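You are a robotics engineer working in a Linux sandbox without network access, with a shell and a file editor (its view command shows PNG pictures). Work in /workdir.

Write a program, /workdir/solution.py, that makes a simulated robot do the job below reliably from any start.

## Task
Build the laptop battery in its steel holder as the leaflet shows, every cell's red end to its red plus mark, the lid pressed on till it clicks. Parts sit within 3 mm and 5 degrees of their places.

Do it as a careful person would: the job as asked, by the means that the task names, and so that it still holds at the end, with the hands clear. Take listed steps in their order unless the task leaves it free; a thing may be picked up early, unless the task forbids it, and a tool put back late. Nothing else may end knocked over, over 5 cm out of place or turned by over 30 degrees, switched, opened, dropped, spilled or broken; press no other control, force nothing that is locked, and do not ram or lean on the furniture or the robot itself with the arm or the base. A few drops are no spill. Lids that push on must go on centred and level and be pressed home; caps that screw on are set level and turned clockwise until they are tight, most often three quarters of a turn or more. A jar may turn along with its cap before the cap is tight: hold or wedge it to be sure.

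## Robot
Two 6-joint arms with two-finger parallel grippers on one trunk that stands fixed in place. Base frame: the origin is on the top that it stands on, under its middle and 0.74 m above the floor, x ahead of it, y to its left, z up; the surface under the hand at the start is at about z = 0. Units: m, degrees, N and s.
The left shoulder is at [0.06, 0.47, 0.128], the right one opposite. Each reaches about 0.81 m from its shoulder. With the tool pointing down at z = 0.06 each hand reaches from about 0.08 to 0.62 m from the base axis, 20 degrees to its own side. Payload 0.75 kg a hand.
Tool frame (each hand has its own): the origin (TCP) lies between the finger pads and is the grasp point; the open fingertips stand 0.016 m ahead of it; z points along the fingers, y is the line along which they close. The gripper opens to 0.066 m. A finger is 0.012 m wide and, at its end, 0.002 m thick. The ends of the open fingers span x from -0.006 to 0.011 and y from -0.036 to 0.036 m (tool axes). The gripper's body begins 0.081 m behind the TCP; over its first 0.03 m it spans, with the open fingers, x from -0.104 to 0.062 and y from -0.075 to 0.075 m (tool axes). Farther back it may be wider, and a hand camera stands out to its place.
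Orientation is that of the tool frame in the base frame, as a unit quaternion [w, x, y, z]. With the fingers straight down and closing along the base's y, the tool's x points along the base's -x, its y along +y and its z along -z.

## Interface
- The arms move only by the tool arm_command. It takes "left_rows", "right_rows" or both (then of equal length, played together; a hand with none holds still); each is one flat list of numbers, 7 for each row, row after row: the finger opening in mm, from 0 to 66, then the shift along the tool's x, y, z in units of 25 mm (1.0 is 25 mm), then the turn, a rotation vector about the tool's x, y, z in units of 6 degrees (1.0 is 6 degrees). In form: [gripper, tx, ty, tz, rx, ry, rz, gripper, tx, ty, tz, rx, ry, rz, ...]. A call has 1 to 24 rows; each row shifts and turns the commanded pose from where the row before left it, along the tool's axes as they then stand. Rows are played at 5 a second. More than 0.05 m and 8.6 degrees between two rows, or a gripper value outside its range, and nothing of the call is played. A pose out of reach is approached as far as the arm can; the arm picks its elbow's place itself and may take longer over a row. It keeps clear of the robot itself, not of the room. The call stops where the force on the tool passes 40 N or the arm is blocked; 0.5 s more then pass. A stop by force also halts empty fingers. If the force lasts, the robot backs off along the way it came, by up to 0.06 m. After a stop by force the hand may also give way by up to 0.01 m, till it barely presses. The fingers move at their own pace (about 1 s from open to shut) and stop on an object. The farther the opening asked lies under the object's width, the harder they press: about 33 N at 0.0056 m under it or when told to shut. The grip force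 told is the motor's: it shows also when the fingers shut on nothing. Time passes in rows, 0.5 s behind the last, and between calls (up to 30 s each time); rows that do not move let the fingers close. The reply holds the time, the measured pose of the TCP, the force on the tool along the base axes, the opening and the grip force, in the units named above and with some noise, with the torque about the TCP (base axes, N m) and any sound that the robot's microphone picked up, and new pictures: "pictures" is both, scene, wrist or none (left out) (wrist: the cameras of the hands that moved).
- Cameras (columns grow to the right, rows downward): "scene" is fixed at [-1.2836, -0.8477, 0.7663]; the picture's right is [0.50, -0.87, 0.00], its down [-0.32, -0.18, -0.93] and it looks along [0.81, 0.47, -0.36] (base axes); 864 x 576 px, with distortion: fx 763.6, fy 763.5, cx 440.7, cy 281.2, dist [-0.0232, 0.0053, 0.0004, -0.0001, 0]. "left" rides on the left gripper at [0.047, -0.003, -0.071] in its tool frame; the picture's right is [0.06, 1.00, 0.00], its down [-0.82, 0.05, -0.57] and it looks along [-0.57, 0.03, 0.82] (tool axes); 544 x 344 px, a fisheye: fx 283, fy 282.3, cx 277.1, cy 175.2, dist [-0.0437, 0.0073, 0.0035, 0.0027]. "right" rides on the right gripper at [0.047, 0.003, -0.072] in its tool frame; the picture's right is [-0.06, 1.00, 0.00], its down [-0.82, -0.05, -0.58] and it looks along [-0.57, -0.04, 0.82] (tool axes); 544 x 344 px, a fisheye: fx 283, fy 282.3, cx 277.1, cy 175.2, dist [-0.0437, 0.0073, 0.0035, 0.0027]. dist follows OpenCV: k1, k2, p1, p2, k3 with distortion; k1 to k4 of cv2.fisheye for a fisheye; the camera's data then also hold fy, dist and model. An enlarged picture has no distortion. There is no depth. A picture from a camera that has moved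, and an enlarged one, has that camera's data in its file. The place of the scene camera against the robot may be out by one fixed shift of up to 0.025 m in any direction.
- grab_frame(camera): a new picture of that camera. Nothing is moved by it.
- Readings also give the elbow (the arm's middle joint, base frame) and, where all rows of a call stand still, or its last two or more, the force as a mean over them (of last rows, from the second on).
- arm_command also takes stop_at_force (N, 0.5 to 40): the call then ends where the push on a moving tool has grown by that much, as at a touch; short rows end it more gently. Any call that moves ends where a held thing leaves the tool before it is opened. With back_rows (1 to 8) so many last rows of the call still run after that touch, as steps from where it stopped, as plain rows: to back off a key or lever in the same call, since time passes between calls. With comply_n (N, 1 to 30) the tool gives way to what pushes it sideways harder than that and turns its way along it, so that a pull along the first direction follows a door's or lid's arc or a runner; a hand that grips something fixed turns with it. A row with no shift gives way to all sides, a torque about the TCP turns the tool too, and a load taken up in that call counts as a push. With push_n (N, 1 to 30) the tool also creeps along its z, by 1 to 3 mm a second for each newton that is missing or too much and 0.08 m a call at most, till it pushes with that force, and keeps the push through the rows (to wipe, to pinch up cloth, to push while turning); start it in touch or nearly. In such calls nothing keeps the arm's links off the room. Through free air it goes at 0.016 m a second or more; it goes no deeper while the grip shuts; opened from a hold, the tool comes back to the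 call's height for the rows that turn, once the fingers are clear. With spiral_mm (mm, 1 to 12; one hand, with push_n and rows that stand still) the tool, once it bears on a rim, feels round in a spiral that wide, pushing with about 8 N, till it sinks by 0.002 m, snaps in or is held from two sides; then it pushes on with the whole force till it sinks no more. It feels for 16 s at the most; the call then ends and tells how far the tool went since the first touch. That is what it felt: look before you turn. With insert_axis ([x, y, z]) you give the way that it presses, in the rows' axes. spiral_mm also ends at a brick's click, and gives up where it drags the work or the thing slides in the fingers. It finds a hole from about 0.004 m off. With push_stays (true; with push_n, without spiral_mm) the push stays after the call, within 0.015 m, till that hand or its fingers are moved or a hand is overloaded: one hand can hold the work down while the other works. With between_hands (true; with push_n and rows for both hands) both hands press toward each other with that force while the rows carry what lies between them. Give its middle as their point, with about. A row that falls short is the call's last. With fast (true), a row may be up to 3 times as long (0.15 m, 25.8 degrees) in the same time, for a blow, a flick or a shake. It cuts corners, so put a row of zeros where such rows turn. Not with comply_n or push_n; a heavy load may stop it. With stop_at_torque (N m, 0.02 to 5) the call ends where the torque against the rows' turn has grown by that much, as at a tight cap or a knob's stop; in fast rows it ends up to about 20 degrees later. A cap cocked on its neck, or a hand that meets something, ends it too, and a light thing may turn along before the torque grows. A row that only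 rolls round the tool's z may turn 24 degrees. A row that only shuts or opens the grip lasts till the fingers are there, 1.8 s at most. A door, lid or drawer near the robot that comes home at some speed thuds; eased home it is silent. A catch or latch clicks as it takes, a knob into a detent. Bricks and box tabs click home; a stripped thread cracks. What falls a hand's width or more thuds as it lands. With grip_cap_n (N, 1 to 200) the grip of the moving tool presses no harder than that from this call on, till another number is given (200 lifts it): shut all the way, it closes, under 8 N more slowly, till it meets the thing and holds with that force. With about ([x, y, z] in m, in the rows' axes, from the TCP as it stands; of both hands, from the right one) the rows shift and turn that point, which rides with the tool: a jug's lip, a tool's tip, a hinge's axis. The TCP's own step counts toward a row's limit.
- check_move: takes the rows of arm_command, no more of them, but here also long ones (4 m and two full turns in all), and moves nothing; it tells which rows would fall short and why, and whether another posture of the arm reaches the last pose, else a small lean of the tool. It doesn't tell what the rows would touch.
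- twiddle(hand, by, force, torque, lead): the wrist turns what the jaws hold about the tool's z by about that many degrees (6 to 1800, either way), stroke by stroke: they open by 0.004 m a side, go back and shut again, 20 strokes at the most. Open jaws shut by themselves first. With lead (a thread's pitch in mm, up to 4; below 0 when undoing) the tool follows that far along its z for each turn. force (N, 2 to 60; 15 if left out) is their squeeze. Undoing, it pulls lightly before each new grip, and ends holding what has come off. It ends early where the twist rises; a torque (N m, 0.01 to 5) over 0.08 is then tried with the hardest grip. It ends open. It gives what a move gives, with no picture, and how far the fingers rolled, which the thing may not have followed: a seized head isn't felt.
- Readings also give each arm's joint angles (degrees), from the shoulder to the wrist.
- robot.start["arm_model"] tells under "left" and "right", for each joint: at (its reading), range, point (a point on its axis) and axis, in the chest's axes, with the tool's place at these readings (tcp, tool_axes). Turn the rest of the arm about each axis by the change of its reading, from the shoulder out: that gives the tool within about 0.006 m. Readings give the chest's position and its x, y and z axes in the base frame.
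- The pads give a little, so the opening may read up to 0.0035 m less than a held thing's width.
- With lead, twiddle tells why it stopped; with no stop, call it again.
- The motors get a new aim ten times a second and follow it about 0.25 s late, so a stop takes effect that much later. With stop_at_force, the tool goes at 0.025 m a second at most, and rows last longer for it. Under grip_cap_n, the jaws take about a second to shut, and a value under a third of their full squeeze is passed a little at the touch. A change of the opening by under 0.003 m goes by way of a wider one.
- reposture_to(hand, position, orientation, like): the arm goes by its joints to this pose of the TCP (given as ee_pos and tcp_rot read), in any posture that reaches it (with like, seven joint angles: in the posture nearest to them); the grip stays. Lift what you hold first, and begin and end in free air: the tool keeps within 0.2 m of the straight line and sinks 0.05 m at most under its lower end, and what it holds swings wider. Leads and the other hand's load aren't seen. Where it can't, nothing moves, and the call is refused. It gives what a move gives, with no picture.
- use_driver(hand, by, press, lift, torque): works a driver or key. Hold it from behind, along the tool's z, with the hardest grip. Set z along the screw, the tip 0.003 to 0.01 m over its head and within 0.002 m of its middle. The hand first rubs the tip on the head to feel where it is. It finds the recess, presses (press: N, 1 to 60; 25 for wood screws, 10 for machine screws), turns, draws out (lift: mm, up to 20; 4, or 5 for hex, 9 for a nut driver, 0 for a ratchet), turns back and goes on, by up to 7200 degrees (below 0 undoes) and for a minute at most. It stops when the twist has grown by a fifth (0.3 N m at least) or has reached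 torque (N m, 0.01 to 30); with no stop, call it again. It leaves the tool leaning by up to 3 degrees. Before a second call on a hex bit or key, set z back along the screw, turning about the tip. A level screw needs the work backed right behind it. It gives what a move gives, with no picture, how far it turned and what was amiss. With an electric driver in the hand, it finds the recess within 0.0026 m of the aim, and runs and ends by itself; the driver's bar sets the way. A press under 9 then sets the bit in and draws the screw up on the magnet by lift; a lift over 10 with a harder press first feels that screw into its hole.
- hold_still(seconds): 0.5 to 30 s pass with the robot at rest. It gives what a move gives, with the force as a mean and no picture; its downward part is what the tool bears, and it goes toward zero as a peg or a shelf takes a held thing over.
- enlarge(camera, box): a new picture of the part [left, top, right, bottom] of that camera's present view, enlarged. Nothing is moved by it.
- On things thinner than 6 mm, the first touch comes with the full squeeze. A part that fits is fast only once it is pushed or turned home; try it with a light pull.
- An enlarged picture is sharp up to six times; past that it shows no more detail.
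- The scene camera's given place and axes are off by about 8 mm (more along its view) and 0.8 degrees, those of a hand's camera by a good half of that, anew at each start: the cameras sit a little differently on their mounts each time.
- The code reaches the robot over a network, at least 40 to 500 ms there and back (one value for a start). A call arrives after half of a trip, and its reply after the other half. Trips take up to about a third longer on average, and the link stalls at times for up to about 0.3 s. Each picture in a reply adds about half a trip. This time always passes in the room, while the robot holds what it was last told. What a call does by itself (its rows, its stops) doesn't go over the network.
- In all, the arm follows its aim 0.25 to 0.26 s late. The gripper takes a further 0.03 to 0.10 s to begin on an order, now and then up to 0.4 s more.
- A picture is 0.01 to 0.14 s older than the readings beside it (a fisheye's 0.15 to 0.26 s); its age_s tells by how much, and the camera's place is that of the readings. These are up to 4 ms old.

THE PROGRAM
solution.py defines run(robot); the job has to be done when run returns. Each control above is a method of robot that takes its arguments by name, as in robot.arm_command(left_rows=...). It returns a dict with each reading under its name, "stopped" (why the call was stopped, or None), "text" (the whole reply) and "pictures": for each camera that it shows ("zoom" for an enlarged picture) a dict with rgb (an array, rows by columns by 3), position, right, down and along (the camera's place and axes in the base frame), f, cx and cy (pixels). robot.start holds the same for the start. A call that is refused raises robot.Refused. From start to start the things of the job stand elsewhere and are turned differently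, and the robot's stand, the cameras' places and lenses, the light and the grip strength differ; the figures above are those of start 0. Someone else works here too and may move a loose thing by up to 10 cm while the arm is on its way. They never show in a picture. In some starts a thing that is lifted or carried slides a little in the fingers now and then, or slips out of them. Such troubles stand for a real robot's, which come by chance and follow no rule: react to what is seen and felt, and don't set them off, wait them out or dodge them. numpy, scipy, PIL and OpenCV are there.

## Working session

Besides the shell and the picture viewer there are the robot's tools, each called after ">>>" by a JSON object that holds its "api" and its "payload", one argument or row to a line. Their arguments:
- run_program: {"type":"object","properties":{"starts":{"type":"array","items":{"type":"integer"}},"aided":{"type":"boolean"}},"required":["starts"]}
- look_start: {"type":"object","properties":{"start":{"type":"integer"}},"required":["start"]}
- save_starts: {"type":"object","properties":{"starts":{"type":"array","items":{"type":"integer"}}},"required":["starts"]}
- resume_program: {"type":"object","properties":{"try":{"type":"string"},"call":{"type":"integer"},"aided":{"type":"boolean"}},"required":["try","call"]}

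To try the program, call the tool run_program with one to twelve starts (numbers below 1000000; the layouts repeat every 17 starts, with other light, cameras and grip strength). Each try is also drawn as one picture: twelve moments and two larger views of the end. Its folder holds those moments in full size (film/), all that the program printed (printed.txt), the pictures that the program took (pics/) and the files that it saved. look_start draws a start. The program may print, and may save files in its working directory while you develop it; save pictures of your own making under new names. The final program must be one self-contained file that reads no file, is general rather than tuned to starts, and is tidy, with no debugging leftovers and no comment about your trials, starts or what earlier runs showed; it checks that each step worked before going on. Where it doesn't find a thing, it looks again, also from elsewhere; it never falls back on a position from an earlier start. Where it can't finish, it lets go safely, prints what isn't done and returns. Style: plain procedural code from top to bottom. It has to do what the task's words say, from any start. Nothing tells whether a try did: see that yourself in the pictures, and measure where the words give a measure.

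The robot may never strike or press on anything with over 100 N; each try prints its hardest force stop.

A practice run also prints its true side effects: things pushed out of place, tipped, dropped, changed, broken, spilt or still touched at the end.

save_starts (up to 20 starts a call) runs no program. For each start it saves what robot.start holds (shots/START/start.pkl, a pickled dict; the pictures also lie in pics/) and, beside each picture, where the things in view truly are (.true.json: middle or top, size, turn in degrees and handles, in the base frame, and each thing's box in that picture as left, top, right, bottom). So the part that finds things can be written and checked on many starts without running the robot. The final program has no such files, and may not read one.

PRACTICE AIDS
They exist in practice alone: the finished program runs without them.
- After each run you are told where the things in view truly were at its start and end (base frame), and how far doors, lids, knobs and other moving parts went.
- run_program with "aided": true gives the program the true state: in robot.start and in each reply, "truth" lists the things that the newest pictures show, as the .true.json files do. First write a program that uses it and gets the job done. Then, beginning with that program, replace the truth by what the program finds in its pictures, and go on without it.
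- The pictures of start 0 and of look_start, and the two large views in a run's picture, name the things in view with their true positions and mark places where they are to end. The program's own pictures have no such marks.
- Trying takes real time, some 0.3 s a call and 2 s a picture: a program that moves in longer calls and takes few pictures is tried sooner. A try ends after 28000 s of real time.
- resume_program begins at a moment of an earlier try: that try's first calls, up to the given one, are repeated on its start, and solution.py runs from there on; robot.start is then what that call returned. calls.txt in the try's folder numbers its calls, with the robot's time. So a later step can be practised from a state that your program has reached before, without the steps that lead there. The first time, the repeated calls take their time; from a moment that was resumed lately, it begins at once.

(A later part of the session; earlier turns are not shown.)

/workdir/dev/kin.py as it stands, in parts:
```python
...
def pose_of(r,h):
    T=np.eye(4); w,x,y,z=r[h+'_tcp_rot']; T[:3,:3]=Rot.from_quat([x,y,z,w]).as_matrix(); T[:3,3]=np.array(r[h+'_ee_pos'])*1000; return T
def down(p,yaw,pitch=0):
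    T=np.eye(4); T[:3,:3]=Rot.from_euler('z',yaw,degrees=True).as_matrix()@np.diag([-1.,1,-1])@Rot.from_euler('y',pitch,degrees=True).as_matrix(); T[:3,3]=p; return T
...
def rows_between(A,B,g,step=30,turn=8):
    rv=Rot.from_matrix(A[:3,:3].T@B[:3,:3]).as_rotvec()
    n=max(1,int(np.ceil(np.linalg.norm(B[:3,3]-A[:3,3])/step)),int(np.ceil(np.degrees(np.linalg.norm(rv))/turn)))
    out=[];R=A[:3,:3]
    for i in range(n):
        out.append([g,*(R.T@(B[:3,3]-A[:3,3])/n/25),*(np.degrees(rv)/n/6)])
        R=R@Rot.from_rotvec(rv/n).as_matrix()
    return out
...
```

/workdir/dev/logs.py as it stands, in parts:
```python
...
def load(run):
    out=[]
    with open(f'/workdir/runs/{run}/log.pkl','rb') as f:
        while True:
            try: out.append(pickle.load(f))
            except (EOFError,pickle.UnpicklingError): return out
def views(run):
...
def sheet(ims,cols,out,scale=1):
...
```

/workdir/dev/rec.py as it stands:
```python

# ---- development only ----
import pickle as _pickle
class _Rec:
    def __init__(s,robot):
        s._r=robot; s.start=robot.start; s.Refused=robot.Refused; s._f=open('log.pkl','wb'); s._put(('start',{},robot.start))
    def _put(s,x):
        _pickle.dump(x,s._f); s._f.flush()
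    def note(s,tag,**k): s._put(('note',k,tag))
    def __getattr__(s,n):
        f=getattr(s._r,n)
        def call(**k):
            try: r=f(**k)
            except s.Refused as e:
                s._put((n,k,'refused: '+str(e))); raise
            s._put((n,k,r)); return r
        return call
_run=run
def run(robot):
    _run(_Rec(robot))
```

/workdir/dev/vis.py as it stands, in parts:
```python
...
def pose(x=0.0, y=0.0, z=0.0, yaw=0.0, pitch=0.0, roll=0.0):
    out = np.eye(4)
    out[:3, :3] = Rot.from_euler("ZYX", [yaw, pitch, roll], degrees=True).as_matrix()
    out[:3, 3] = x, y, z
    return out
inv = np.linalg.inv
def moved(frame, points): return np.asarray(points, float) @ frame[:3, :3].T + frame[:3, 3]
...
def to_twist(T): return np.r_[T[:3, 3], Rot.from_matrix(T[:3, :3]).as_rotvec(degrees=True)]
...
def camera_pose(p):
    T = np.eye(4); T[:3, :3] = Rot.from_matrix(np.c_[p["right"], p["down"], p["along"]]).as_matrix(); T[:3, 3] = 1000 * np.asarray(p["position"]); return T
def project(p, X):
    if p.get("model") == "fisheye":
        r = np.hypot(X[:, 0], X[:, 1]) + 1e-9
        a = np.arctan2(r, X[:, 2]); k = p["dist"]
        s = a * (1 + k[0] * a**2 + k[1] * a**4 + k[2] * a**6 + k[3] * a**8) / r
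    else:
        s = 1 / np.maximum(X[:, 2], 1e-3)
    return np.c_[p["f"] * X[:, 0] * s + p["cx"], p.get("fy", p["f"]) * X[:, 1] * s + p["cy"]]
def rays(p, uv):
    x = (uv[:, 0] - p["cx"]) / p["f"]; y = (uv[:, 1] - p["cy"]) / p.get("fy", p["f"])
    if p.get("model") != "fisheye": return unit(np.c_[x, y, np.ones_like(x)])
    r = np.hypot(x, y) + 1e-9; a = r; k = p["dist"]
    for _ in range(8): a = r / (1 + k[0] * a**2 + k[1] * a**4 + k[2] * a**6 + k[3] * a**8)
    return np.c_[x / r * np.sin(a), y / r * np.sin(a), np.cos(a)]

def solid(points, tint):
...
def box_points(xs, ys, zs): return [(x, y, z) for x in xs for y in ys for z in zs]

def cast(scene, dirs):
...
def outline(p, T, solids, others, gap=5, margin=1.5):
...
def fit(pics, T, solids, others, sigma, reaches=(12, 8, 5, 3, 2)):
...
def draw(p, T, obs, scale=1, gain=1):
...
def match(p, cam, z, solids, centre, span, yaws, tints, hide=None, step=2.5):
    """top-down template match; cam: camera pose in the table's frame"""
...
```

View /workdir/pics/m1.png

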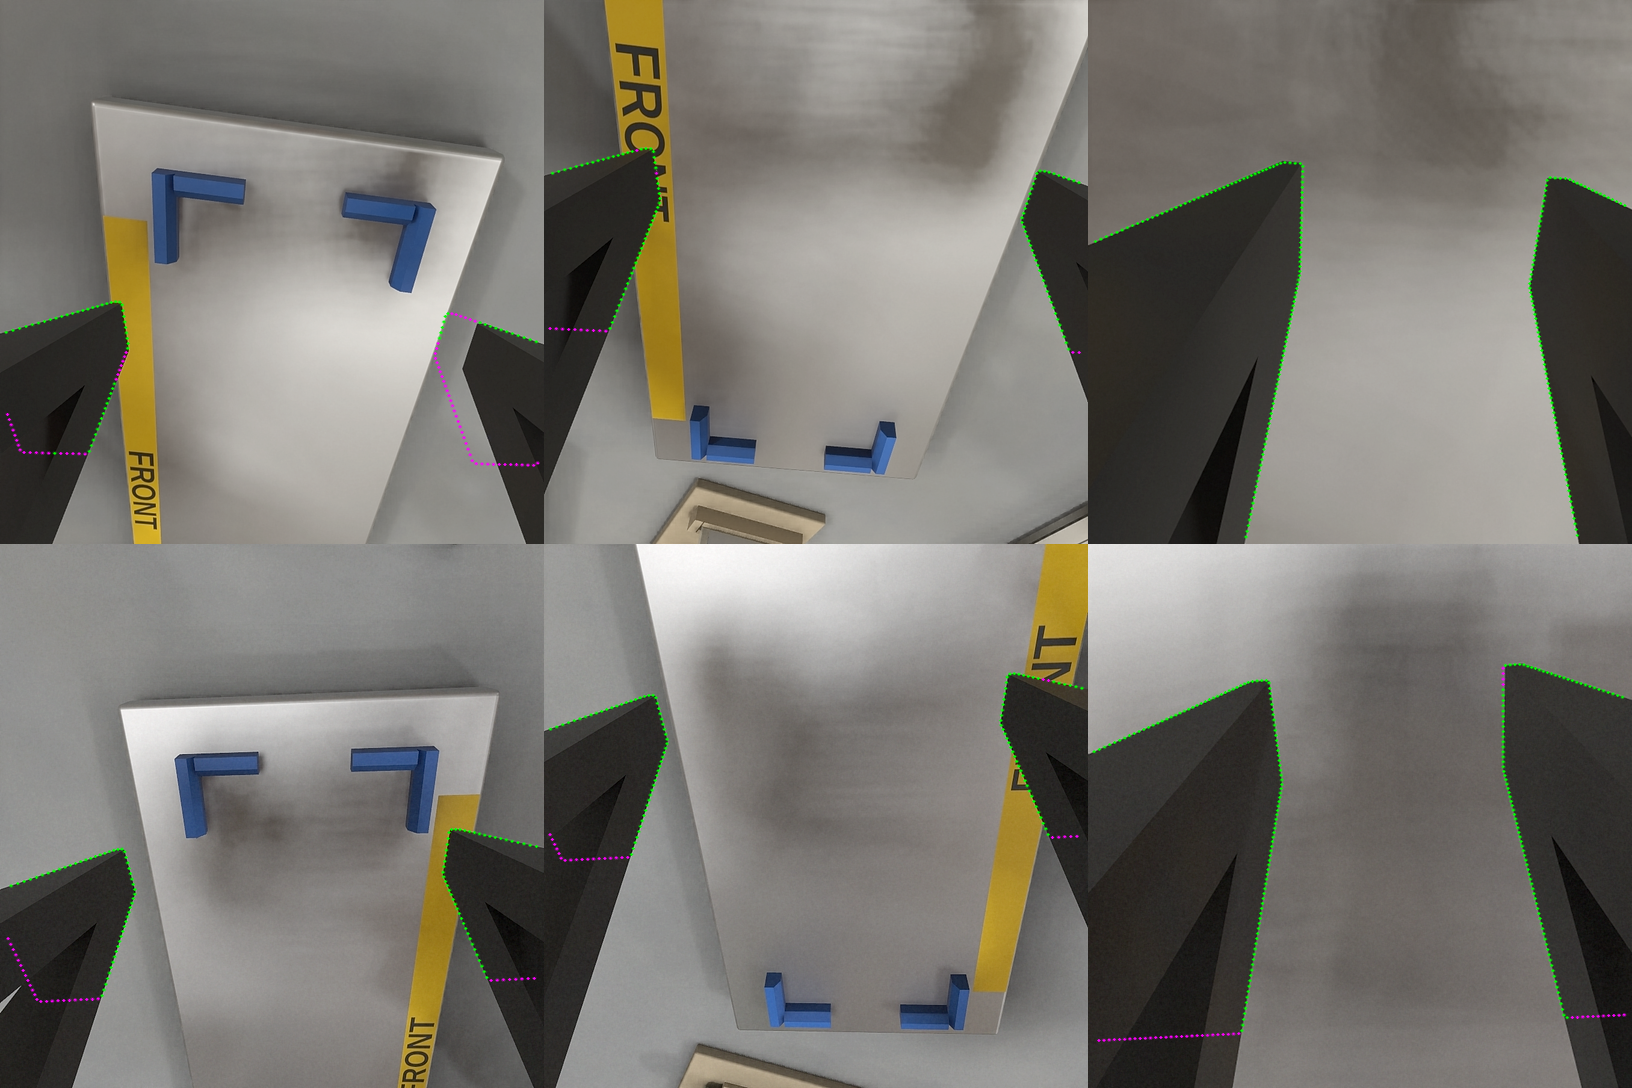

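```bash
cd /workdir/dev; cat > models.py <<'E'
from ba import *
def fingers(g,tint='finger'):
    out=[]
    for s in (-1,1):
        y=g/2-0.2
        out.append(solid([(x,s*(y+d),16) for x in (7.9,-2.9) for d in (-.3,2)]+[(x,s*(y+d),-40) for x in (19,-26) for d in (5,36)],tint))
        out.append(solid(box_points((-20,19),(s*(y+8),s*(y+45)),(-60,-25)),tint))
    return out
def box(xs,ys,zs,t): return solid(box_points(xs,ys,zs),t)
def holder(q,arg=None):
    z=q['zt']; S=[box((-125,125),(-48,48),(0,z),'plain'),box((-q['yx'],q['yx']),(q['ya'],q['yb']),(z,z+q['yz']),'yellow')]
    for a in (-1,1):
        for b in (-1,1):
            prof=[(0,0),(0,q['h']-q['cz']),(q['cw'],q['h']),(q['w']-q['co'],q['h']),(q['w'],q['h']-q['co']),(q['w'],0)]
            S.append(solid([(a*(q['ix']+d),b*y,z+e) for d,e in prof for y in (q['ey'],q['iy']+q['e2'])],'blue'))
            S.append(solid([(a*x,b*(q['iy']+d),z+e) for d,e in prof for x in (q['ex'],q['ix']+q['w'])],'blue'))
    return S
HP=dict(zt=12,yx=100,ya=-47,yb=-37,yz=.1,h=6,cz=2,cw=2,w=5,co=.05,ix=107.5,iy=28,ey=11,ex=90,e2=0.1)
def shell(q,arg=None):
    zf=q['zf']; L,W,H,t,c=q['L'],q['W'],q['H'],q['t'],q['c']
    S=[box((-L,L),(-W,W),(0,zf),'black')]
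    prof=[(0,0),(0,H-c),(c,H),(t,H-.01),(t,0)]
    for s in (-1,1):
        S.append(solid([(x,s*(W-d),e) for d,e in prof for x in (-L+c,L-c)],'black')); S.append(solid([(s*(L-d),y,e) for d,e in prof for y in (-W+c,W-c)],'black'))
        S.append(box((s*q['sl'],s*q['we']),(q['wi'],q['wa']),(zf,q['wz']),'white'))
        for d in (-1,1): S.append(box((s*35+d*1.9,s*35+d*2.7),(-26,16),(zf,q['rz']),'black'))
    S.append(box((-q['we'],q['we']),(q['wa'],q['wb']),(zf,q['wz']),'white'))
    S.append(box((-105,105),(q['wi']-2,q['wi']),(zf,q['iz']),'black'))
    m=(q['y1']+q['y2'])/2; S.append(box((-105,105),(m-1,m+1),(zf,9),'black'))
    for k in (-1,0,1):
        for y in (q['y1'],q['y2']):
            x=k*q['pitch']
            S.append(box((x+q['ra'],x+q['rb']),(y-q['rw'],y+q['rw']),(zf,zf+.05),'red'))
            px=x+q['px']; py=y+q['py']
            S.append(box((px-q['pl'],px+q['pl']),(py-q['pw'],py+q['pw']),(zf,zf+.07),'white')); S.append(box((px-q['pw2'],px+q['pw2']),(py-q['pl2'],py+q['pl2']),(zf,zf+.07),'white'))
            S.append(box((x+q['ma'],x+q['mb']),(y+q['my']-q['mw'],y+q['my']+q['mw']),(zf,zf+.07),'white'))
    return S
SP=dict(zf=1.6,L=107,W=27.5,H=12,t=1.5,c=.5,sl=55.5,we=105.5,wi=17,wa=19.5,wb=25,wz=10,iz=10,rz=7,y1=-16,y2=5,pitch=70,ra=15,rb=30,rw=6.5,px=22.5,py=0,pl=4.5,pw=1,pl2=4.5,pw2=1,ma=-27,mb=-22,my=0,mw=1)
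def lid(q,arg=None):
    L,W,H,c=q['L'],q['W'],q['H'],q['c']
    return [solid(box_points((-L,L),(-W,W),(0,H-c))+box_points((-L+c,L-c),(-W+c,W-c),(H,)),'black'),box((q['a'],q['b']),(q['ya'],q['yb']),(H,H+.1),'white')]
LP=dict(L=109,W=29.5,H=14,c=.3,a=-40,b=30,ya=-5,yb=5)
def plate_pts(q): 
    return box_points((-q['pt'],q['pt']),(-q['pl'],q['pl']),(0,q['ph']))
def rack(q,arg=None):
    S=[box((-q['L'],q['L']),(-q['W'],q['W']),(0,q['H']),'tan')]
    for x in (q['x1'],q['x2']):
        S.append(box((x-4.5,x+4.5),(-24,24),(q['H'],13),'tan')); S.append(solid(np.array(plate_pts(q))+[x,0,q['H']],'ivory'))
    S.append(box((q['bx']-59,q['bx']+59),(q['by']-4,q['by']+4),(q['H'],13),'tan'))
    S.append(box((q['bx']-q['bl'],q['bx']+q['bl']),(q['by']-q['bt'],q['by']+q['bt']),(q['H'],q['bh']),'olive'))
    S.append(box((q['bx']+q['ca'],q['bx']+q['cb']),(q['by']+q['cy0'],q['by']+q['cy']),(q['cz0'],q['cz']),'blue'))
    return S
RP=dict(L=105,W=30,H=5,x1=-88,x2=-48,pt=1.5,pl=20,ph=17,bx=40,by=0,bl=55,bt=.8,bh=21,ca=-11,cb=11,cy0=.8,cy=5,cz0=16,cz=22)
def ring(x,r): return [(x,r*np.cos(a),r*np.sin(a)) for a in np.linspace(0,2*np.pi,24,endpoint=False)]
def cell(q,arg=None):
    return [solid(ring(q['a'],q['r'])+ring(q['m'],q['r']),'green'),solid(ring(q['m'],q['r2'])+ring(q['b'],q['r2']),'red')]
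CP=dict(a=-32.5,m=22,b=32,r=9.1,r2=9.1)
def crack(q,arg):
    S=[box((-q['L'],q['L']),(-q['W'],q['W']),(0,q['H']),'tan')]
    for x,y,yaw in arg:
        T=pose(x,y,q['z'],yaw); S+=[solid(moved(T,s['points']),s['tint']) for s in cell(q)]
        for s in (-1,1): S.append(solid(moved(T,box_points((-25,25),(s*7,s*10),(-9,-6))),'tan'))
    return S
CP.update(L=75,W=92,H=5,z=14)
def true_pose(t): return pose(t['centre'][0]*1000,t['centre'][1]*1000,0,t['yaw'])
def finger_mask(p,others):
    h,w=p['rgb'].shape[:2]; U,V=np.meshgrid(np.arange(0,w,4)+1.5,np.arange(0,h,4)+1.5)
    return cv2.resize((cast(others,rays(p,np.c_[U.ravel(),V.ravel()]))[1]!='').reshape(U.shape).astype(np.uint8),(w,h),interpolation=cv2.INTER_NEAREST)>0
def tips(g):
    return [solid([(x,s*(g/2-.15+d),16) for x in (7.5,-2.5) for d in (0,1.6)]+[(x,s*(g/2-.15+d),-8) for x in (11.5,-11.5) for d in (2.55,14.5)],'black') for s in (-1,1)]
def find_tool(pics,T,g):
    p=pics[0]; S=tips(g); o=outline(p,T,S,[],gap=3); k=o['P'][:,2]>-7.9; P,N=o['P'][k],o['N'][k]
    lum=cv2.GaussianBlur(np.log(p['rgb'].mean(2)+10),(0,0),1.5); best=None
    for d in np.mgrid[-10:10.1:1,-10:10.1:1,-10:10.1:1].reshape(3,-1).T:
        uv=project(p,moved(T,P+d)); s=np.minimum(map_coordinates(lum,(uv-3*N).T[::-1],order=1)-map_coordinates(lum,(uv+3*N).T[::-1],order=1),.7).mean()
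        if best is None or s>best[0]: best=(s,d)
    return fit(pics,T@pose(*best[1]),S,[],[3,3,3,.3,.3,.3],(4,3,2))[0]
E
cat > prep.py <<'E'
from models import *
ALL=[]
for s in (0,1,2,7,9,10):
    V=views(f'008_start{s}'); tool={}
    for h in ('left','right'):
        v=[v for v in V if v['hand']==h][5]
        T0=inv(camera_pose(v['pics'][0]))@pose_of(v['reading'],h); tool[h]=find_tool(v['pics'],T0,66); print(s,h,to_twist(inv(T0)@tool[h]))
    for v in V:
        h=v['hand']; v['s']=s; v['tool']=tool[h]; v['others']=[(tool[h],fingers(1000*v['reading'][h+'_opening']))]
        spec={'holder':('steel battery holder',holder(HP),14,['blue','yellow']),'lower battery shell':('lower battery shell',shell(SP),5,['red','black']),'battery lid':('battery lid',lid(LP),12,['black']),
              'slotted parts rack':('slotted parts rack',rack(RP),5,['tan']),'plate':('slotted parts rack',rack(RP),5,['tan'])}.get(v['tag'])
        if v['tag'] in('cells','cell'):
            R=true_pose(v['truth']['cell rack'][0]); arg=[]
            for t in v['truth']['lithium cell']:
                w=to_twist(inv(R)@true_pose(t)); arg.append((round(w[0]/50)*50,round(w[1]/50)*50,round(w[5]/90)*90))
            v['arg']=tuple(arg); spec=('cell rack',crack(CP,arg),16,['green','red'])
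        if not spec: continue
        name,S,z,tints=spec; t=v['truth'][name][0]; p=v['pics'][0]; cam=camera_pose(p)
        sc,W=match(p,cam,z,S,np.array(t['centre'])*1000,45,t['yaw']+np.arange(-10,11,2),tints,finger_mask(p,v['others']))
        T,obs,inl=fit([p],inv(cam)@W,S,v['others'],[20,20,15,4,4,6],(20,14,10,8,5,3))
        v.update(T=T,name=name,W=true_pose(t),obs=obs,inl=inl); ALL.append(v)
        print('  ',h,v['tag'],round(float(sc),2),round(inl,2),to_twist(inv(v['W'])@cam@T))
pickle.dump(ALL,open('all.pkl','wb'))
sheet([draw(v['pics'][0],v['T'],v['obs']) for v in ALL if v['s']==7][2:20],3,'m1.png')
E
time python3 prep.py | head -50
```

```text
0 left [ 2.54  3.29 -7.29 -0.15 -0.04  0.17]
0 right [ 1.32  1.1   1.84 -0.03 -0.08 -0.11]
   left holder 0.98 0.84 [-3.78  7.51  6.88  0.79  0.94 -2.66]
   left holder 1.01 0.82 [-4.11  5.19  4.62  1.55  1.07 -3.39]
   left holder 1.03 0.67 [-2.78  1.73  4.53  2.13  1.05 -3.68]
   left holder 0.67 0.84 [-1.93  9.38 11.76  0.89  4.66 -4.73]
   left holder 0.35 0.84 [ 0.87  8.57  8.93 -1.6   3.5  -4.26]
   left holder 0.46 0.62 [-8.24  3.09  5.82  1.57  1.59 -3.46]
   left cells 0.71 0.89 [-9.31  3.7   6.6   1.03  1.74 -3.74]
   left cell 0.41 0.8 [-2.31  3.26  7.33  0.94  1.76 -3.97]
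   right holder 0.98 0.91 [ -6.33 -10.36   2.81  -0.7    1.78   0.44]
   right holder 0.92 0.83 [-5.49 -6.85  4.52 -1.21  2.2  -0.63]
   right holder 0.82 0.46 [-13.55  -4.24   2.44  -1.06   0.38  -0.83]
   right holder 0.69 0.92 [-2.87 -2.19  7.51 -3.   -1.48  0.7 ]
   right holder 0.43 0.92 [-3.27 -2.46  7.02 -2.84 -1.31  0.62]
   right holder 0.54 0.63 [-5.11 -4.02  2.83 -1.42  2.11 -0.59]
   right lower battery shell 0.96 0.77 [  2.11 -12.36   3.33   5.09  -0.07  -1.88]
   right lower battery shell 0.65 0.72 [ 1.81 -7.68  1.92  2.93  0.29 -2.28]
   right battery lid 0.91 0.94 [ -0.53 -12.47  -1.58  -1.61   1.17  -1.53]
   right battery lid 0.66 0.89 [-8.47 -7.48 -0.95  0.29  1.2  -2.01]
   right slotted parts rack 0.86 0.95 [ -3.27 -11.67  -2.5   -1.05   1.47  -1.1 ]
   right slotted parts rack 0.66 0.84 [-3.41 -7.11 -1.76 -0.98  1.74 -1.62]
   right plate 0.77 0.92 [-3.96 -7.23 -2.29 -4.37  1.66 -1.35]
1 left [-0.78 -1.87  3.46 -0.06 -0.07  0.21]
1 right [ 1.23  1.08  2.93  0.02 -0.05 -0.25]
   left holder 0.94 0.94 [-15.1   10.45   2.03   0.76   2.69   0.92]
   left holder 0.85 0.83 [-15.28   7.86   5.61   0.89   3.31   1.79]
   left holder 0.78 0.34 [-26.23   4.44   2.9   -0.86   1.47   2.71]
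   left holder 0.76 0.92 [-11.33  11.47   9.23   0.32  -1.     3.22]
   left holder 0.45 0.84 [-16.26  10.49   6.8    0.44  -1.41   3.46]
   left holder 1.0 0.65 [-12.54   4.04   2.75   0.48   2.43   2.1 ]
   left lower battery shell 0.93 0.78 [-11.52  10.01  -3.34   4.01   2.8    1.93]
   left lower battery shell 0.67 0.69 [-10.15   6.77  -1.41   4.21   3.26   2.62]
   left battery lid 0.91 0.95 [-11.12  12.08  -4.72   1.99   2.84   2.29]
   left battery lid 0.69 0.89 [-18.5    9.26  -2.06   2.8    2.67   2.83]
   left slotted parts rack 0.86 0.95 [-6.09 18.02 -1.13 -0.67  1.5   2.38]
   left slotted parts rack 0.68 0.86 [-6.49 15.73  0.37 -0.09  1.56  2.7 ]
   left plate 0.84 0.88 [-6.04 12.83 -1.08  3.25  1.43  2.64]
   right holder 0.83 0.91 [-10.44   1.1   -3.53   0.8    0.97   1.  ]
   right holder 0.78 0.83 [-6.64  1.06 -6.87  0.21  1.02  0.69]
   right holder 0.74 0.58 [-17.02   0.63  -3.77  -0.22  -0.62   1.24]
   right holder 0.61 0.87 [-5.7   1.57  1.63 -0.99  5.05 -0.86]
   right holder 0.34 0.91 [-9.75  1.45  1.2  -1.07  2.86 -0.37]
   right holder 0.84 0.67 [-7.73 -1.   -4.8   0.34  0.27  1.  ]
   right cells 0.69 0.86 [-5.19  0.49 -4.93  0.47  1.04  0.79]
   right cell 0.42 0.76 [-3.75 -1.32 -3.25  1.63  0.76  0.59]
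2 left [ 4.83  6.7  -0.78 -0.15 -0.05  0.37]
2 right [ 8.61  0.45  1.    0.17 -0.09 -0.25]
   left holder 0.94 0.88 [-11.69  17.71   4.76   1.75   0.98  -1.33]
   left holder 0.94 0.77 [-8.67 14.21 -0.    1.94  1.53 -2.91]Exception ignored on flushing sys.stdout:
BrokenPipeError: [Errno 32] Broken pipe

real	0m38.979s
user	0m41.003s
sys	0m1.321s
```

View /workdir/pics/m1.png

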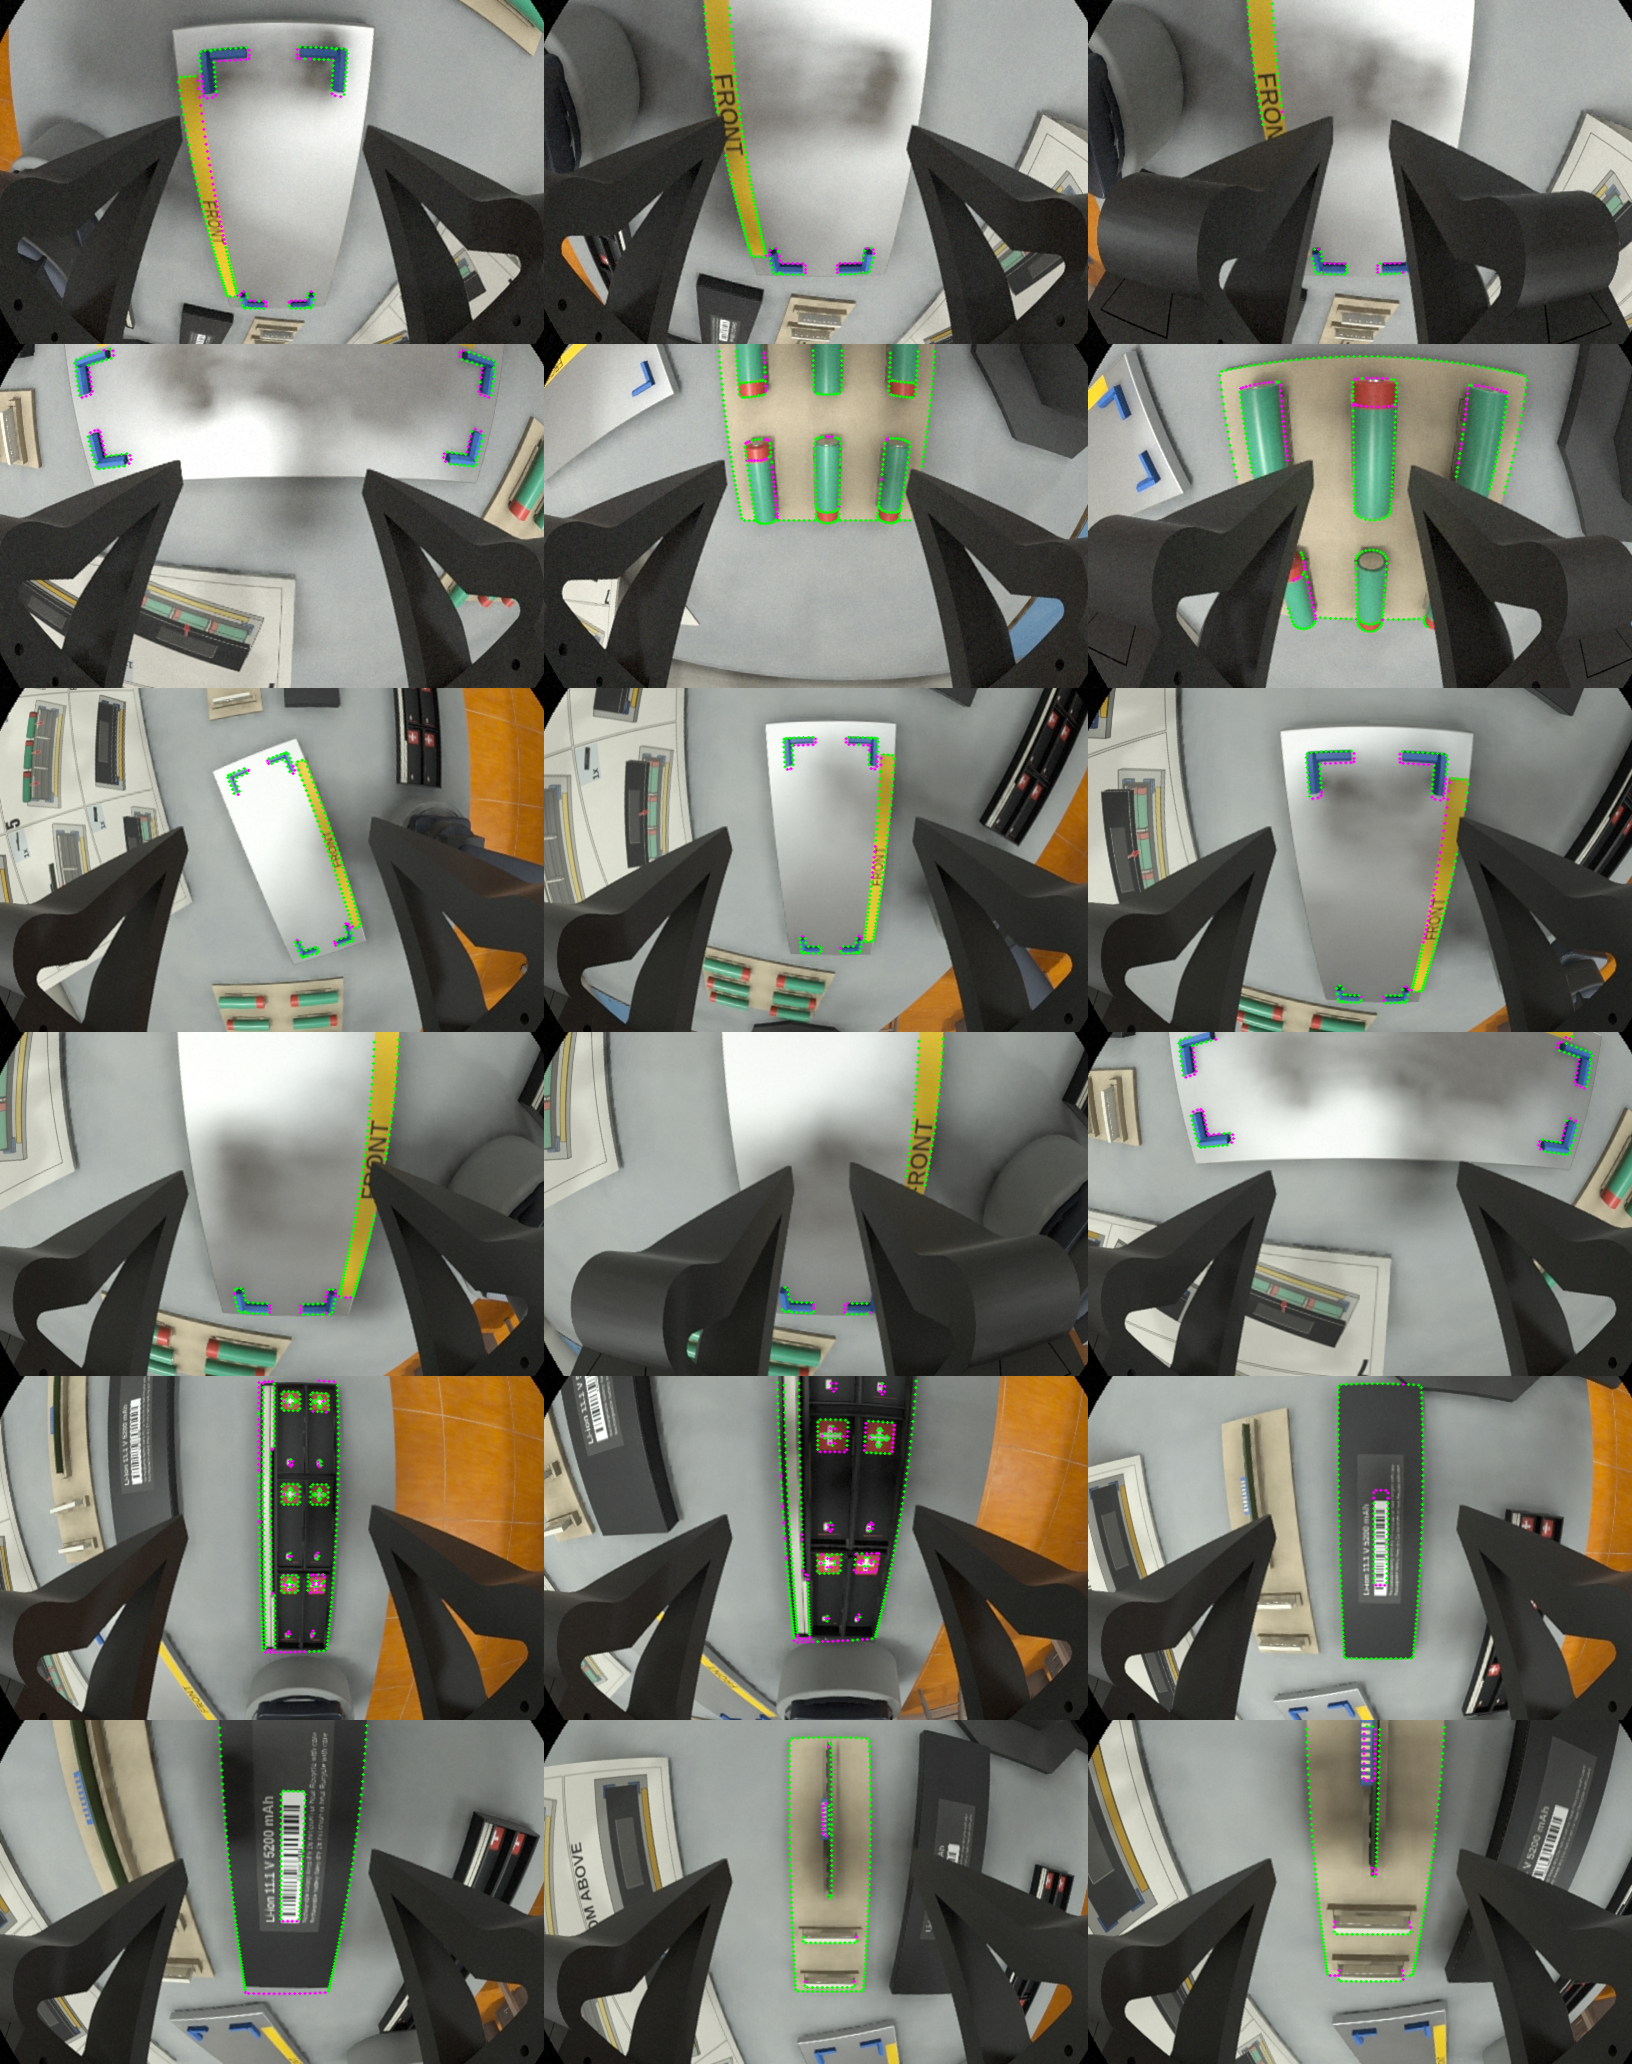

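```bash
cd /workdir/dev; cat > ba2.py <<'E'
from models import *
import sys
ALL=pickle.load(open('all.pkl','rb'))
sel=lambda n:[v for v in ALL if v['name']==n]
w=sys.argv[1]
if w=='h':
    V=sel('steel battery holder')
    def hm(q,a):
        S=holder(q); c=.5; S[0]=solid(box_points((-125,125),(-48,48),(c,q['zt']-c))+box_points((-125+c,125-c),(-48+c,48-c),(0,q['zt'])),'plain'); return S
    P=ba(hm,HP,['ya','yb','h','w','ix','iy','ey','ex','cz','cw'],V,(6,4,3,2))
if w=='s':
    V=sel('lower battery shell'); P=ba(shell,SP,'zf sl we wi wa wb wz y1 y2 pitch ra rb rw px py pl pw pl2 pw2 ma mb my mw W'.split(),V,(6,5,4,3,2,2))
if w=='l':
    V=sel('battery lid'); LP.update(a=-33,b=23); P=ba(lid,LP,'W a b ya yb'.split(),V,(6,4,3,2))
if w=='r':
    V=sel('slotted parts rack'); P=ba(rack,RP,'W H x1 x2 pt pl ph bx by bl bt bh ca cb cy0 cy cz'.split(),V,(6,4,3,2))
if w=='c':
    V=sel('cell rack'); P=ba(crack,CP,'L W z a m b r r2'.split(),V,(4,3,2))
pickle.dump((P,V),open(f'ba_{w}.pkl','wb'))
sheet([draw(p,v['T'],v['obs']) for v in V for p in v['pics'][1:]][:6],3,f'ba_{w}.png')
E
export OMP_NUM_THREADS=1 OPENBLAS_NUM_THREADS=1; (for w in h l r; do python3 ba2.py $w; done > o1.txt 2>&1 & for w in s c; do python3 ba2.py $w; done > o2.txt 2>&1; wait); cat o1.txt o2.txt
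```

```text
ya=-46.79(0.04), yb=-35.85(0.03), h=6.19(0.04), w=4.46(0.03), ix=107.44(0.05), iy=28.37(0.03), ey=12.19(0.03), ex=91.81(0.06), cz=4.98(0.17), cw=1.23(0.07)
rms [0.18 0.19 0.29 0.21 0.13 0.19 0.18 0.17 0.26 0.22 0.16 0.21 0.19 0.18 0.29 0.24 0.23 0.19 0.2  0.21 0.27 0.21 0.26 0.2  0.23 0.23 0.29 0.25 0.26 0.2  0.21 0.2  0.28 0.21 0.4  0.24 0.2  0.19 0.25
 0.2  0.2  0.22 0.2  0.19 0.31 0.23 0.17 0.22 0.17 0.17 0.3  0.22 0.15 0.19 0.21 0.22 0.25 0.24 0.25 0.2  0.19 0.21 0.3  0.22 0.18 0.21 0.19 0.2  0.31 0.23 0.17 0.16] inl [0.92 0.88 0.67 0.91 0.93 0.85 0.94 0.92 0.46 0.9  1.   0.77 0.96 0.93 0.4  0.88 0.82 0.87 0.9  0.9  0.52 0.92 0.91 0.83 0.86 0.85 0.73 0.82 0.71 0.73 0.91 0.9  0.52 0.9  0.37 0.74 0.9  0.89 0.77
 0.91 0.82 0.75 0.92 0.93 0.68 0.85 0.95 0.72 0.93 0.94 0.71 0.91 0.99 0.93 0.89 0.64 0.77 0.84 0.79 0.92 0.91 0.89 0.69 0.92 0.92 0.76 0.94 0.88 0.74 0.88 0.99 0.76]
W=29.50(0.04), a=-34.05(0.21), b=22.35(0.19), ya=-5.16(0.04), yb=4.60(0.04)
rms [0.16 0.22 0.15 0.21 0.15 0.21 0.15 0.21 0.16 0.22 0.18 0.23] inl [0.98 0.8  1.   0.85 0.95 0.83 0.97 0.78 0.97 0.76 0.92 0.76]
W=29.93(0.03), H=3.02(0.15), x1=-88.27(0.07), x2=-48.18(0.08), pt=1.78(0.04), pl=19.67(0.05), ph=17.17(0.13), bx=39.79(0.20), by=0.46(0.03), bl=55.67(0.20), bt=1.76(0.02), bh=18.49(0.20), ca=-9.48(0.20), cb=10.21(0.21), cy0=0.55(0.04), cy=5.50(0.04), cz=20.28(0.28)
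rms [0.17 0.23 0.22 0.16 0.24 0.22 0.14 0.21 0.18 0.16 0.2  0.21 0.16 0.24 0.21 0.16 0.23 0.22] inl [0.9  0.86 0.88 0.91 0.8  0.86 0.9  0.84 0.93 0.88 0.87 0.9  0.9  0.8  0.82 0.88 0.84 0.89]
zf=1.77(0.17), sl=57.98(0.14), we=106.18(1.83), wi=18.00(0.03), wa=21.02(0.04), wb=26.05(0.06), wz=7.92(0.30), y1=-16.15(0.03), y2=6.07(0.02), pitch=72.55(0.09), ra=17.07(0.05), rb=32.01(0.07), rw=6.47(0.02), px=24.36(0.04), py=0.79(0.02), pl=4.72(0.03), pw=1.03(0.02), pl2=4.78(0.03), pw2=1.04(0.02), ma=-26.35(0.10), mb=-22.00(0.09), my=1.76(0.03), mw=1.07(0.02), W=27.81(0.02)
rms [0.34 0.23 0.22 0.25 0.23 0.25 0.23 0.23 0.2  0.38 0.21 0.21] inl [0.63 0.84 0.89 0.81 0.9  0.75 0.87 0.83 0.92 0.48 0.89 0.89]
L=74.60(0.06), W=91.76(0.03), z=14.38(0.09), a=-32.06(0.03), m=20.93(0.03), b=31.38(0.04), r=8.84(0.01), r2=8.92(0.02)
rms [0.19 0.26 0.25 0.29 0.25 0.28 0.22 0.27 0.23 0.29 0.22 0.26] inl [0.87 0.73 0.85 0.73 0.84 0.7  0.86 0.77 0.8  0.7  0.86 0.78]
```

View /workdir/pics/ba_s.png

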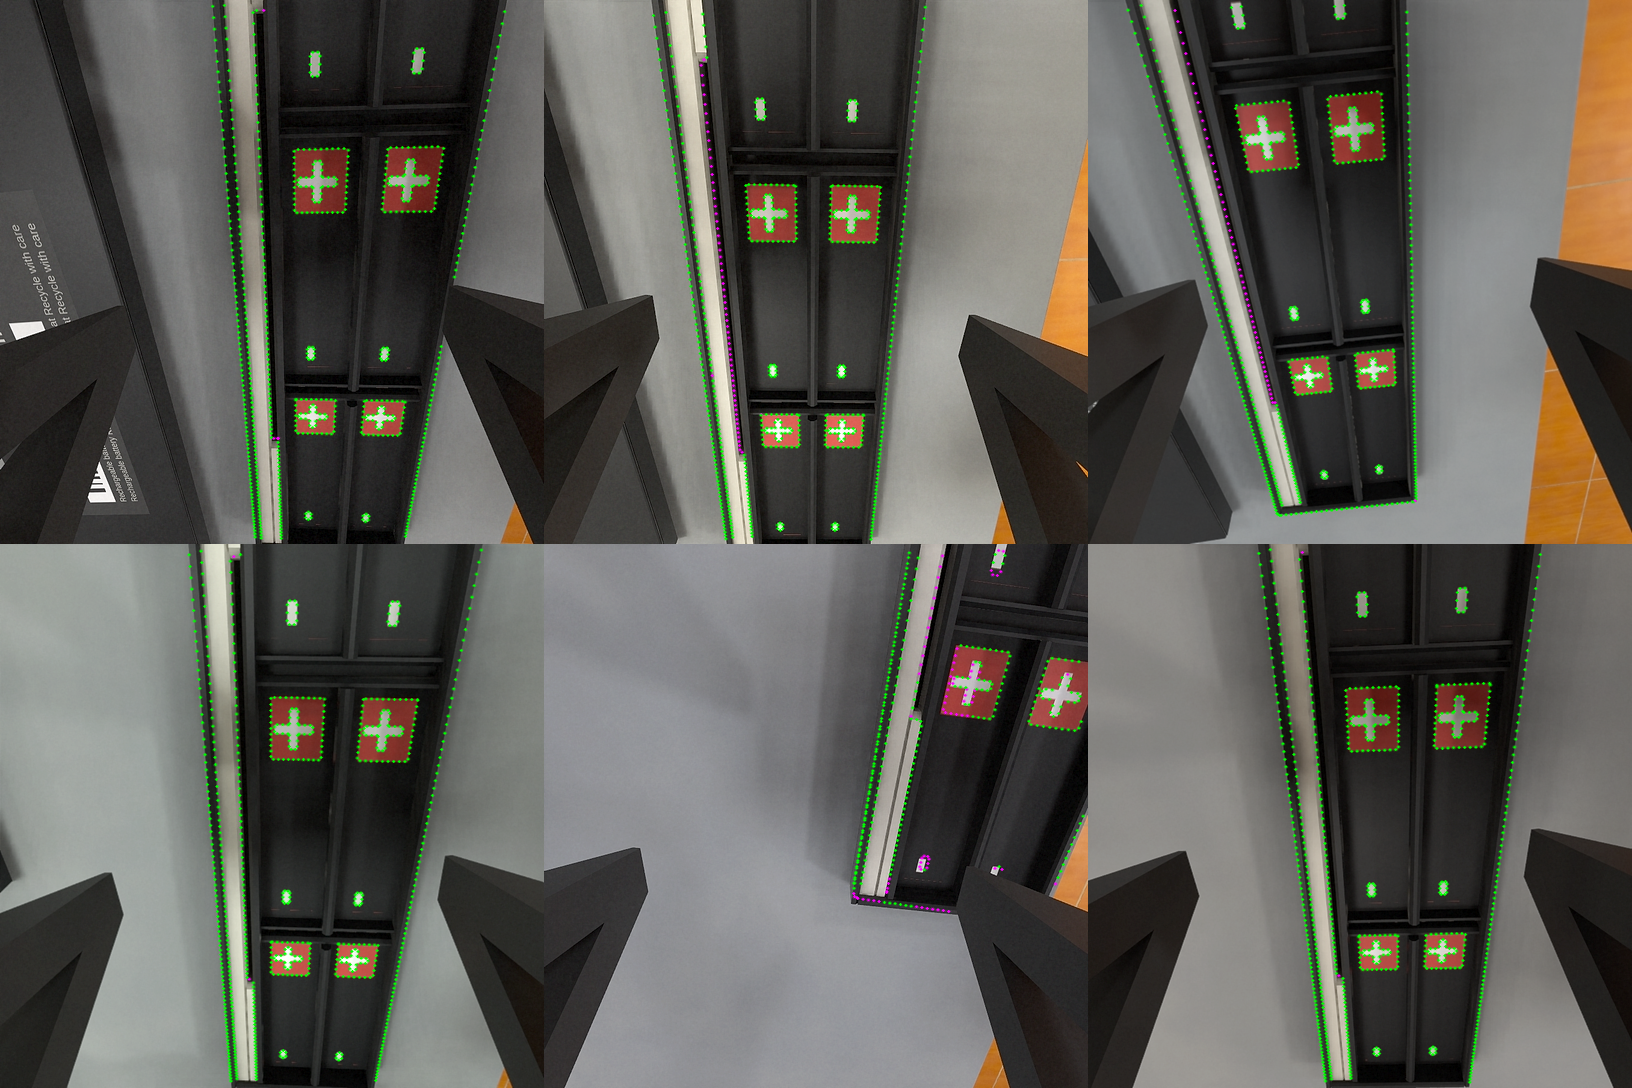

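```bash
cd /workdir; cat dev/kin.py - dev/rec.py > solution.py <<'E'
def run(robot):
    r=robot.start; C={h:pose_of(r,h) for h in ('left','right')}; seen={}
    for t in r['truth']: seen.setdefault(t['name'],[]).append(t)
    def go(h,B,g=66,**k):
        nonlocal r
        rows=rows_between(C[h],B,g)+[[g,0,0,0,0,0,0]]*3
        for i in range(0,len(rows),24):
            r=robot.arm_command(**{h+'_rows':[float(v) for w in rows[i:i+24] for v in w]},**k)
            if r['stopped']: print(r['stopped'])
        C[h]=B
    def shots(h,tag,boxes=()):
        robot.hold_still(seconds=8)
        robot.note(tag,hand=h)
        robot.grab_frame(camera=h)
        for b in boxes: robot.enlarge(camera=h,box=b)
    def rel(name,d,i=0):
        t=seen[name][i]; p=np.array(t['centre'])*1000; p[2]=0
        return p+Rot.from_euler('z',t['yaw'],degrees=True).apply(d), t['yaw']
    h='right'
    go(h,down([200,-330,230],0))
    Z=lambda *vs:[[222,v-55,332,v+55] for v in vs]
    for name,d,dy,boxes in [('lower battery shell',[0,0,50],180,Z(55,150,245)),('lower battery shell',[70,15,45],180,Z(55,150,245)),('lower battery shell',[-60,0,45],180,Z(55,180)),
            ('lower battery shell',[-36,-20,45],270,Z(55,140)),('lower battery shell',[-36,50,45],270,Z(200)),('lower battery shell',[36,-60,45],90,Z(215)),('lower battery shell',[50,25,45],90,Z(55,130)),('lower battery shell',[0,0,110],90,[]),
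            ('lower battery shell',[-60,0,45],45,Z(60,150)),
            ('battery lid',[-100,-60,45],90,Z(180)),
            ('slotted parts rack',[30,-60,45],90,Z(230)),('slotted parts rack',[-68,-10,50],90,Z(70,160)),('slotted parts rack',[10,0,50],180,Z(55,150,240)),('slotted parts rack',[60,0,50],180,Z(55,150,240)),('slotted parts rack',[40,45,50],270,Z(210)),]:
        p,yaw=rel(name,d); go(h,down(p,yaw+dy)); shots(h,name,boxes)
E
```

```text
(no output)
```

>>> {"api": "run_program", "payload": {
  "starts": [0],
  "aided": true
}}

```text
start 0: the program ran to its end; ended at 177 s after 74 calls; force stops 0; side effects: none; picture: runs/009_start0/film.png
truly, at the start (base frame, m): steel battery holder middle [0.151, 0.02, 0.009], turned -74.0 degrees; lower battery shell middle [-0.009, -0.273, 0.006], turned -90.0 degrees; contact plate middle [0.189, -0.157, 0.014], turned -95.0 degrees; contact plate middle [0.186, -0.197, 0.014], turned -95.0 degrees; protection board middle [0.181, -0.285, 0.013], turned -95.0 degrees; lithium cell middle [0.052, 0.328, 0.014], turned -8.0 degrees; lithium cell middle [0.045, 0.279, 0.014], turned 172.0 degrees; lithium cell middle [0.039, 0.229, 0.014], turned -8.0 degrees; lithium cell middle [0.151, 0.315, 0.014], turned -8.0 degrees; lithium cell middle [0.144, 0.265, 0.014], turned -8.0 degrees; lithium cell middle [0.138, 0.216, 0.014], turned 172.0 degrees; battery lid middle [0.076, -0.241, 0.007], turned -86.0 degrees; slotted parts rack middle [0.182, -0.245, 0.007], turned -95.0 degrees; leaflet middle [0.415, -0.091, 0.133], turned -102.0 degrees; cell rack middle [0.095, 0.272, 0.004], turned -98.0 degrees
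truly, at the end (base frame, m): steel battery holder middle [0.151, 0.02, 0.009], turned -74.0 degrees; lower battery shell middle [-0.009, -0.273, 0.006], turned -90.0 degrees; contact plate middle [0.189, -0.157, 0.014], turned -95.0 degrees; contact plate middle [0.186, -0.197, 0.014], turned -95.0 degrees; protection board middle [0.181, -0.285, 0.013], turned -95.0 degrees; lithium cell middle [0.052, 0.328, 0.014], turned -8.0 degrees; lithium cell middle [0.045, 0.279, 0.014], turned 172.0 degrees; lithium cell middle [0.039, 0.229, 0.014], turned -8.0 degrees; lithium cell middle [0.151, 0.315, 0.014], turned -8.0 degrees; lithium cell middle [0.144, 0.265, 0.014], turned -8.0 degrees; lithium cell middle [0.138, 0.216, 0.014], turned 172.0 degrees; battery lid middle [0.076, -0.241, 0.007], turned -86.0 degrees; slotted parts rack middle [0.182, -0.245, 0.007], turned -95.0 degrees; leaflet middle [0.415, -0.091, 0.133], turned -102.0 degrees; cell rack middle [0.095, 0.272, 0.004], turned -98.0 degrees
```

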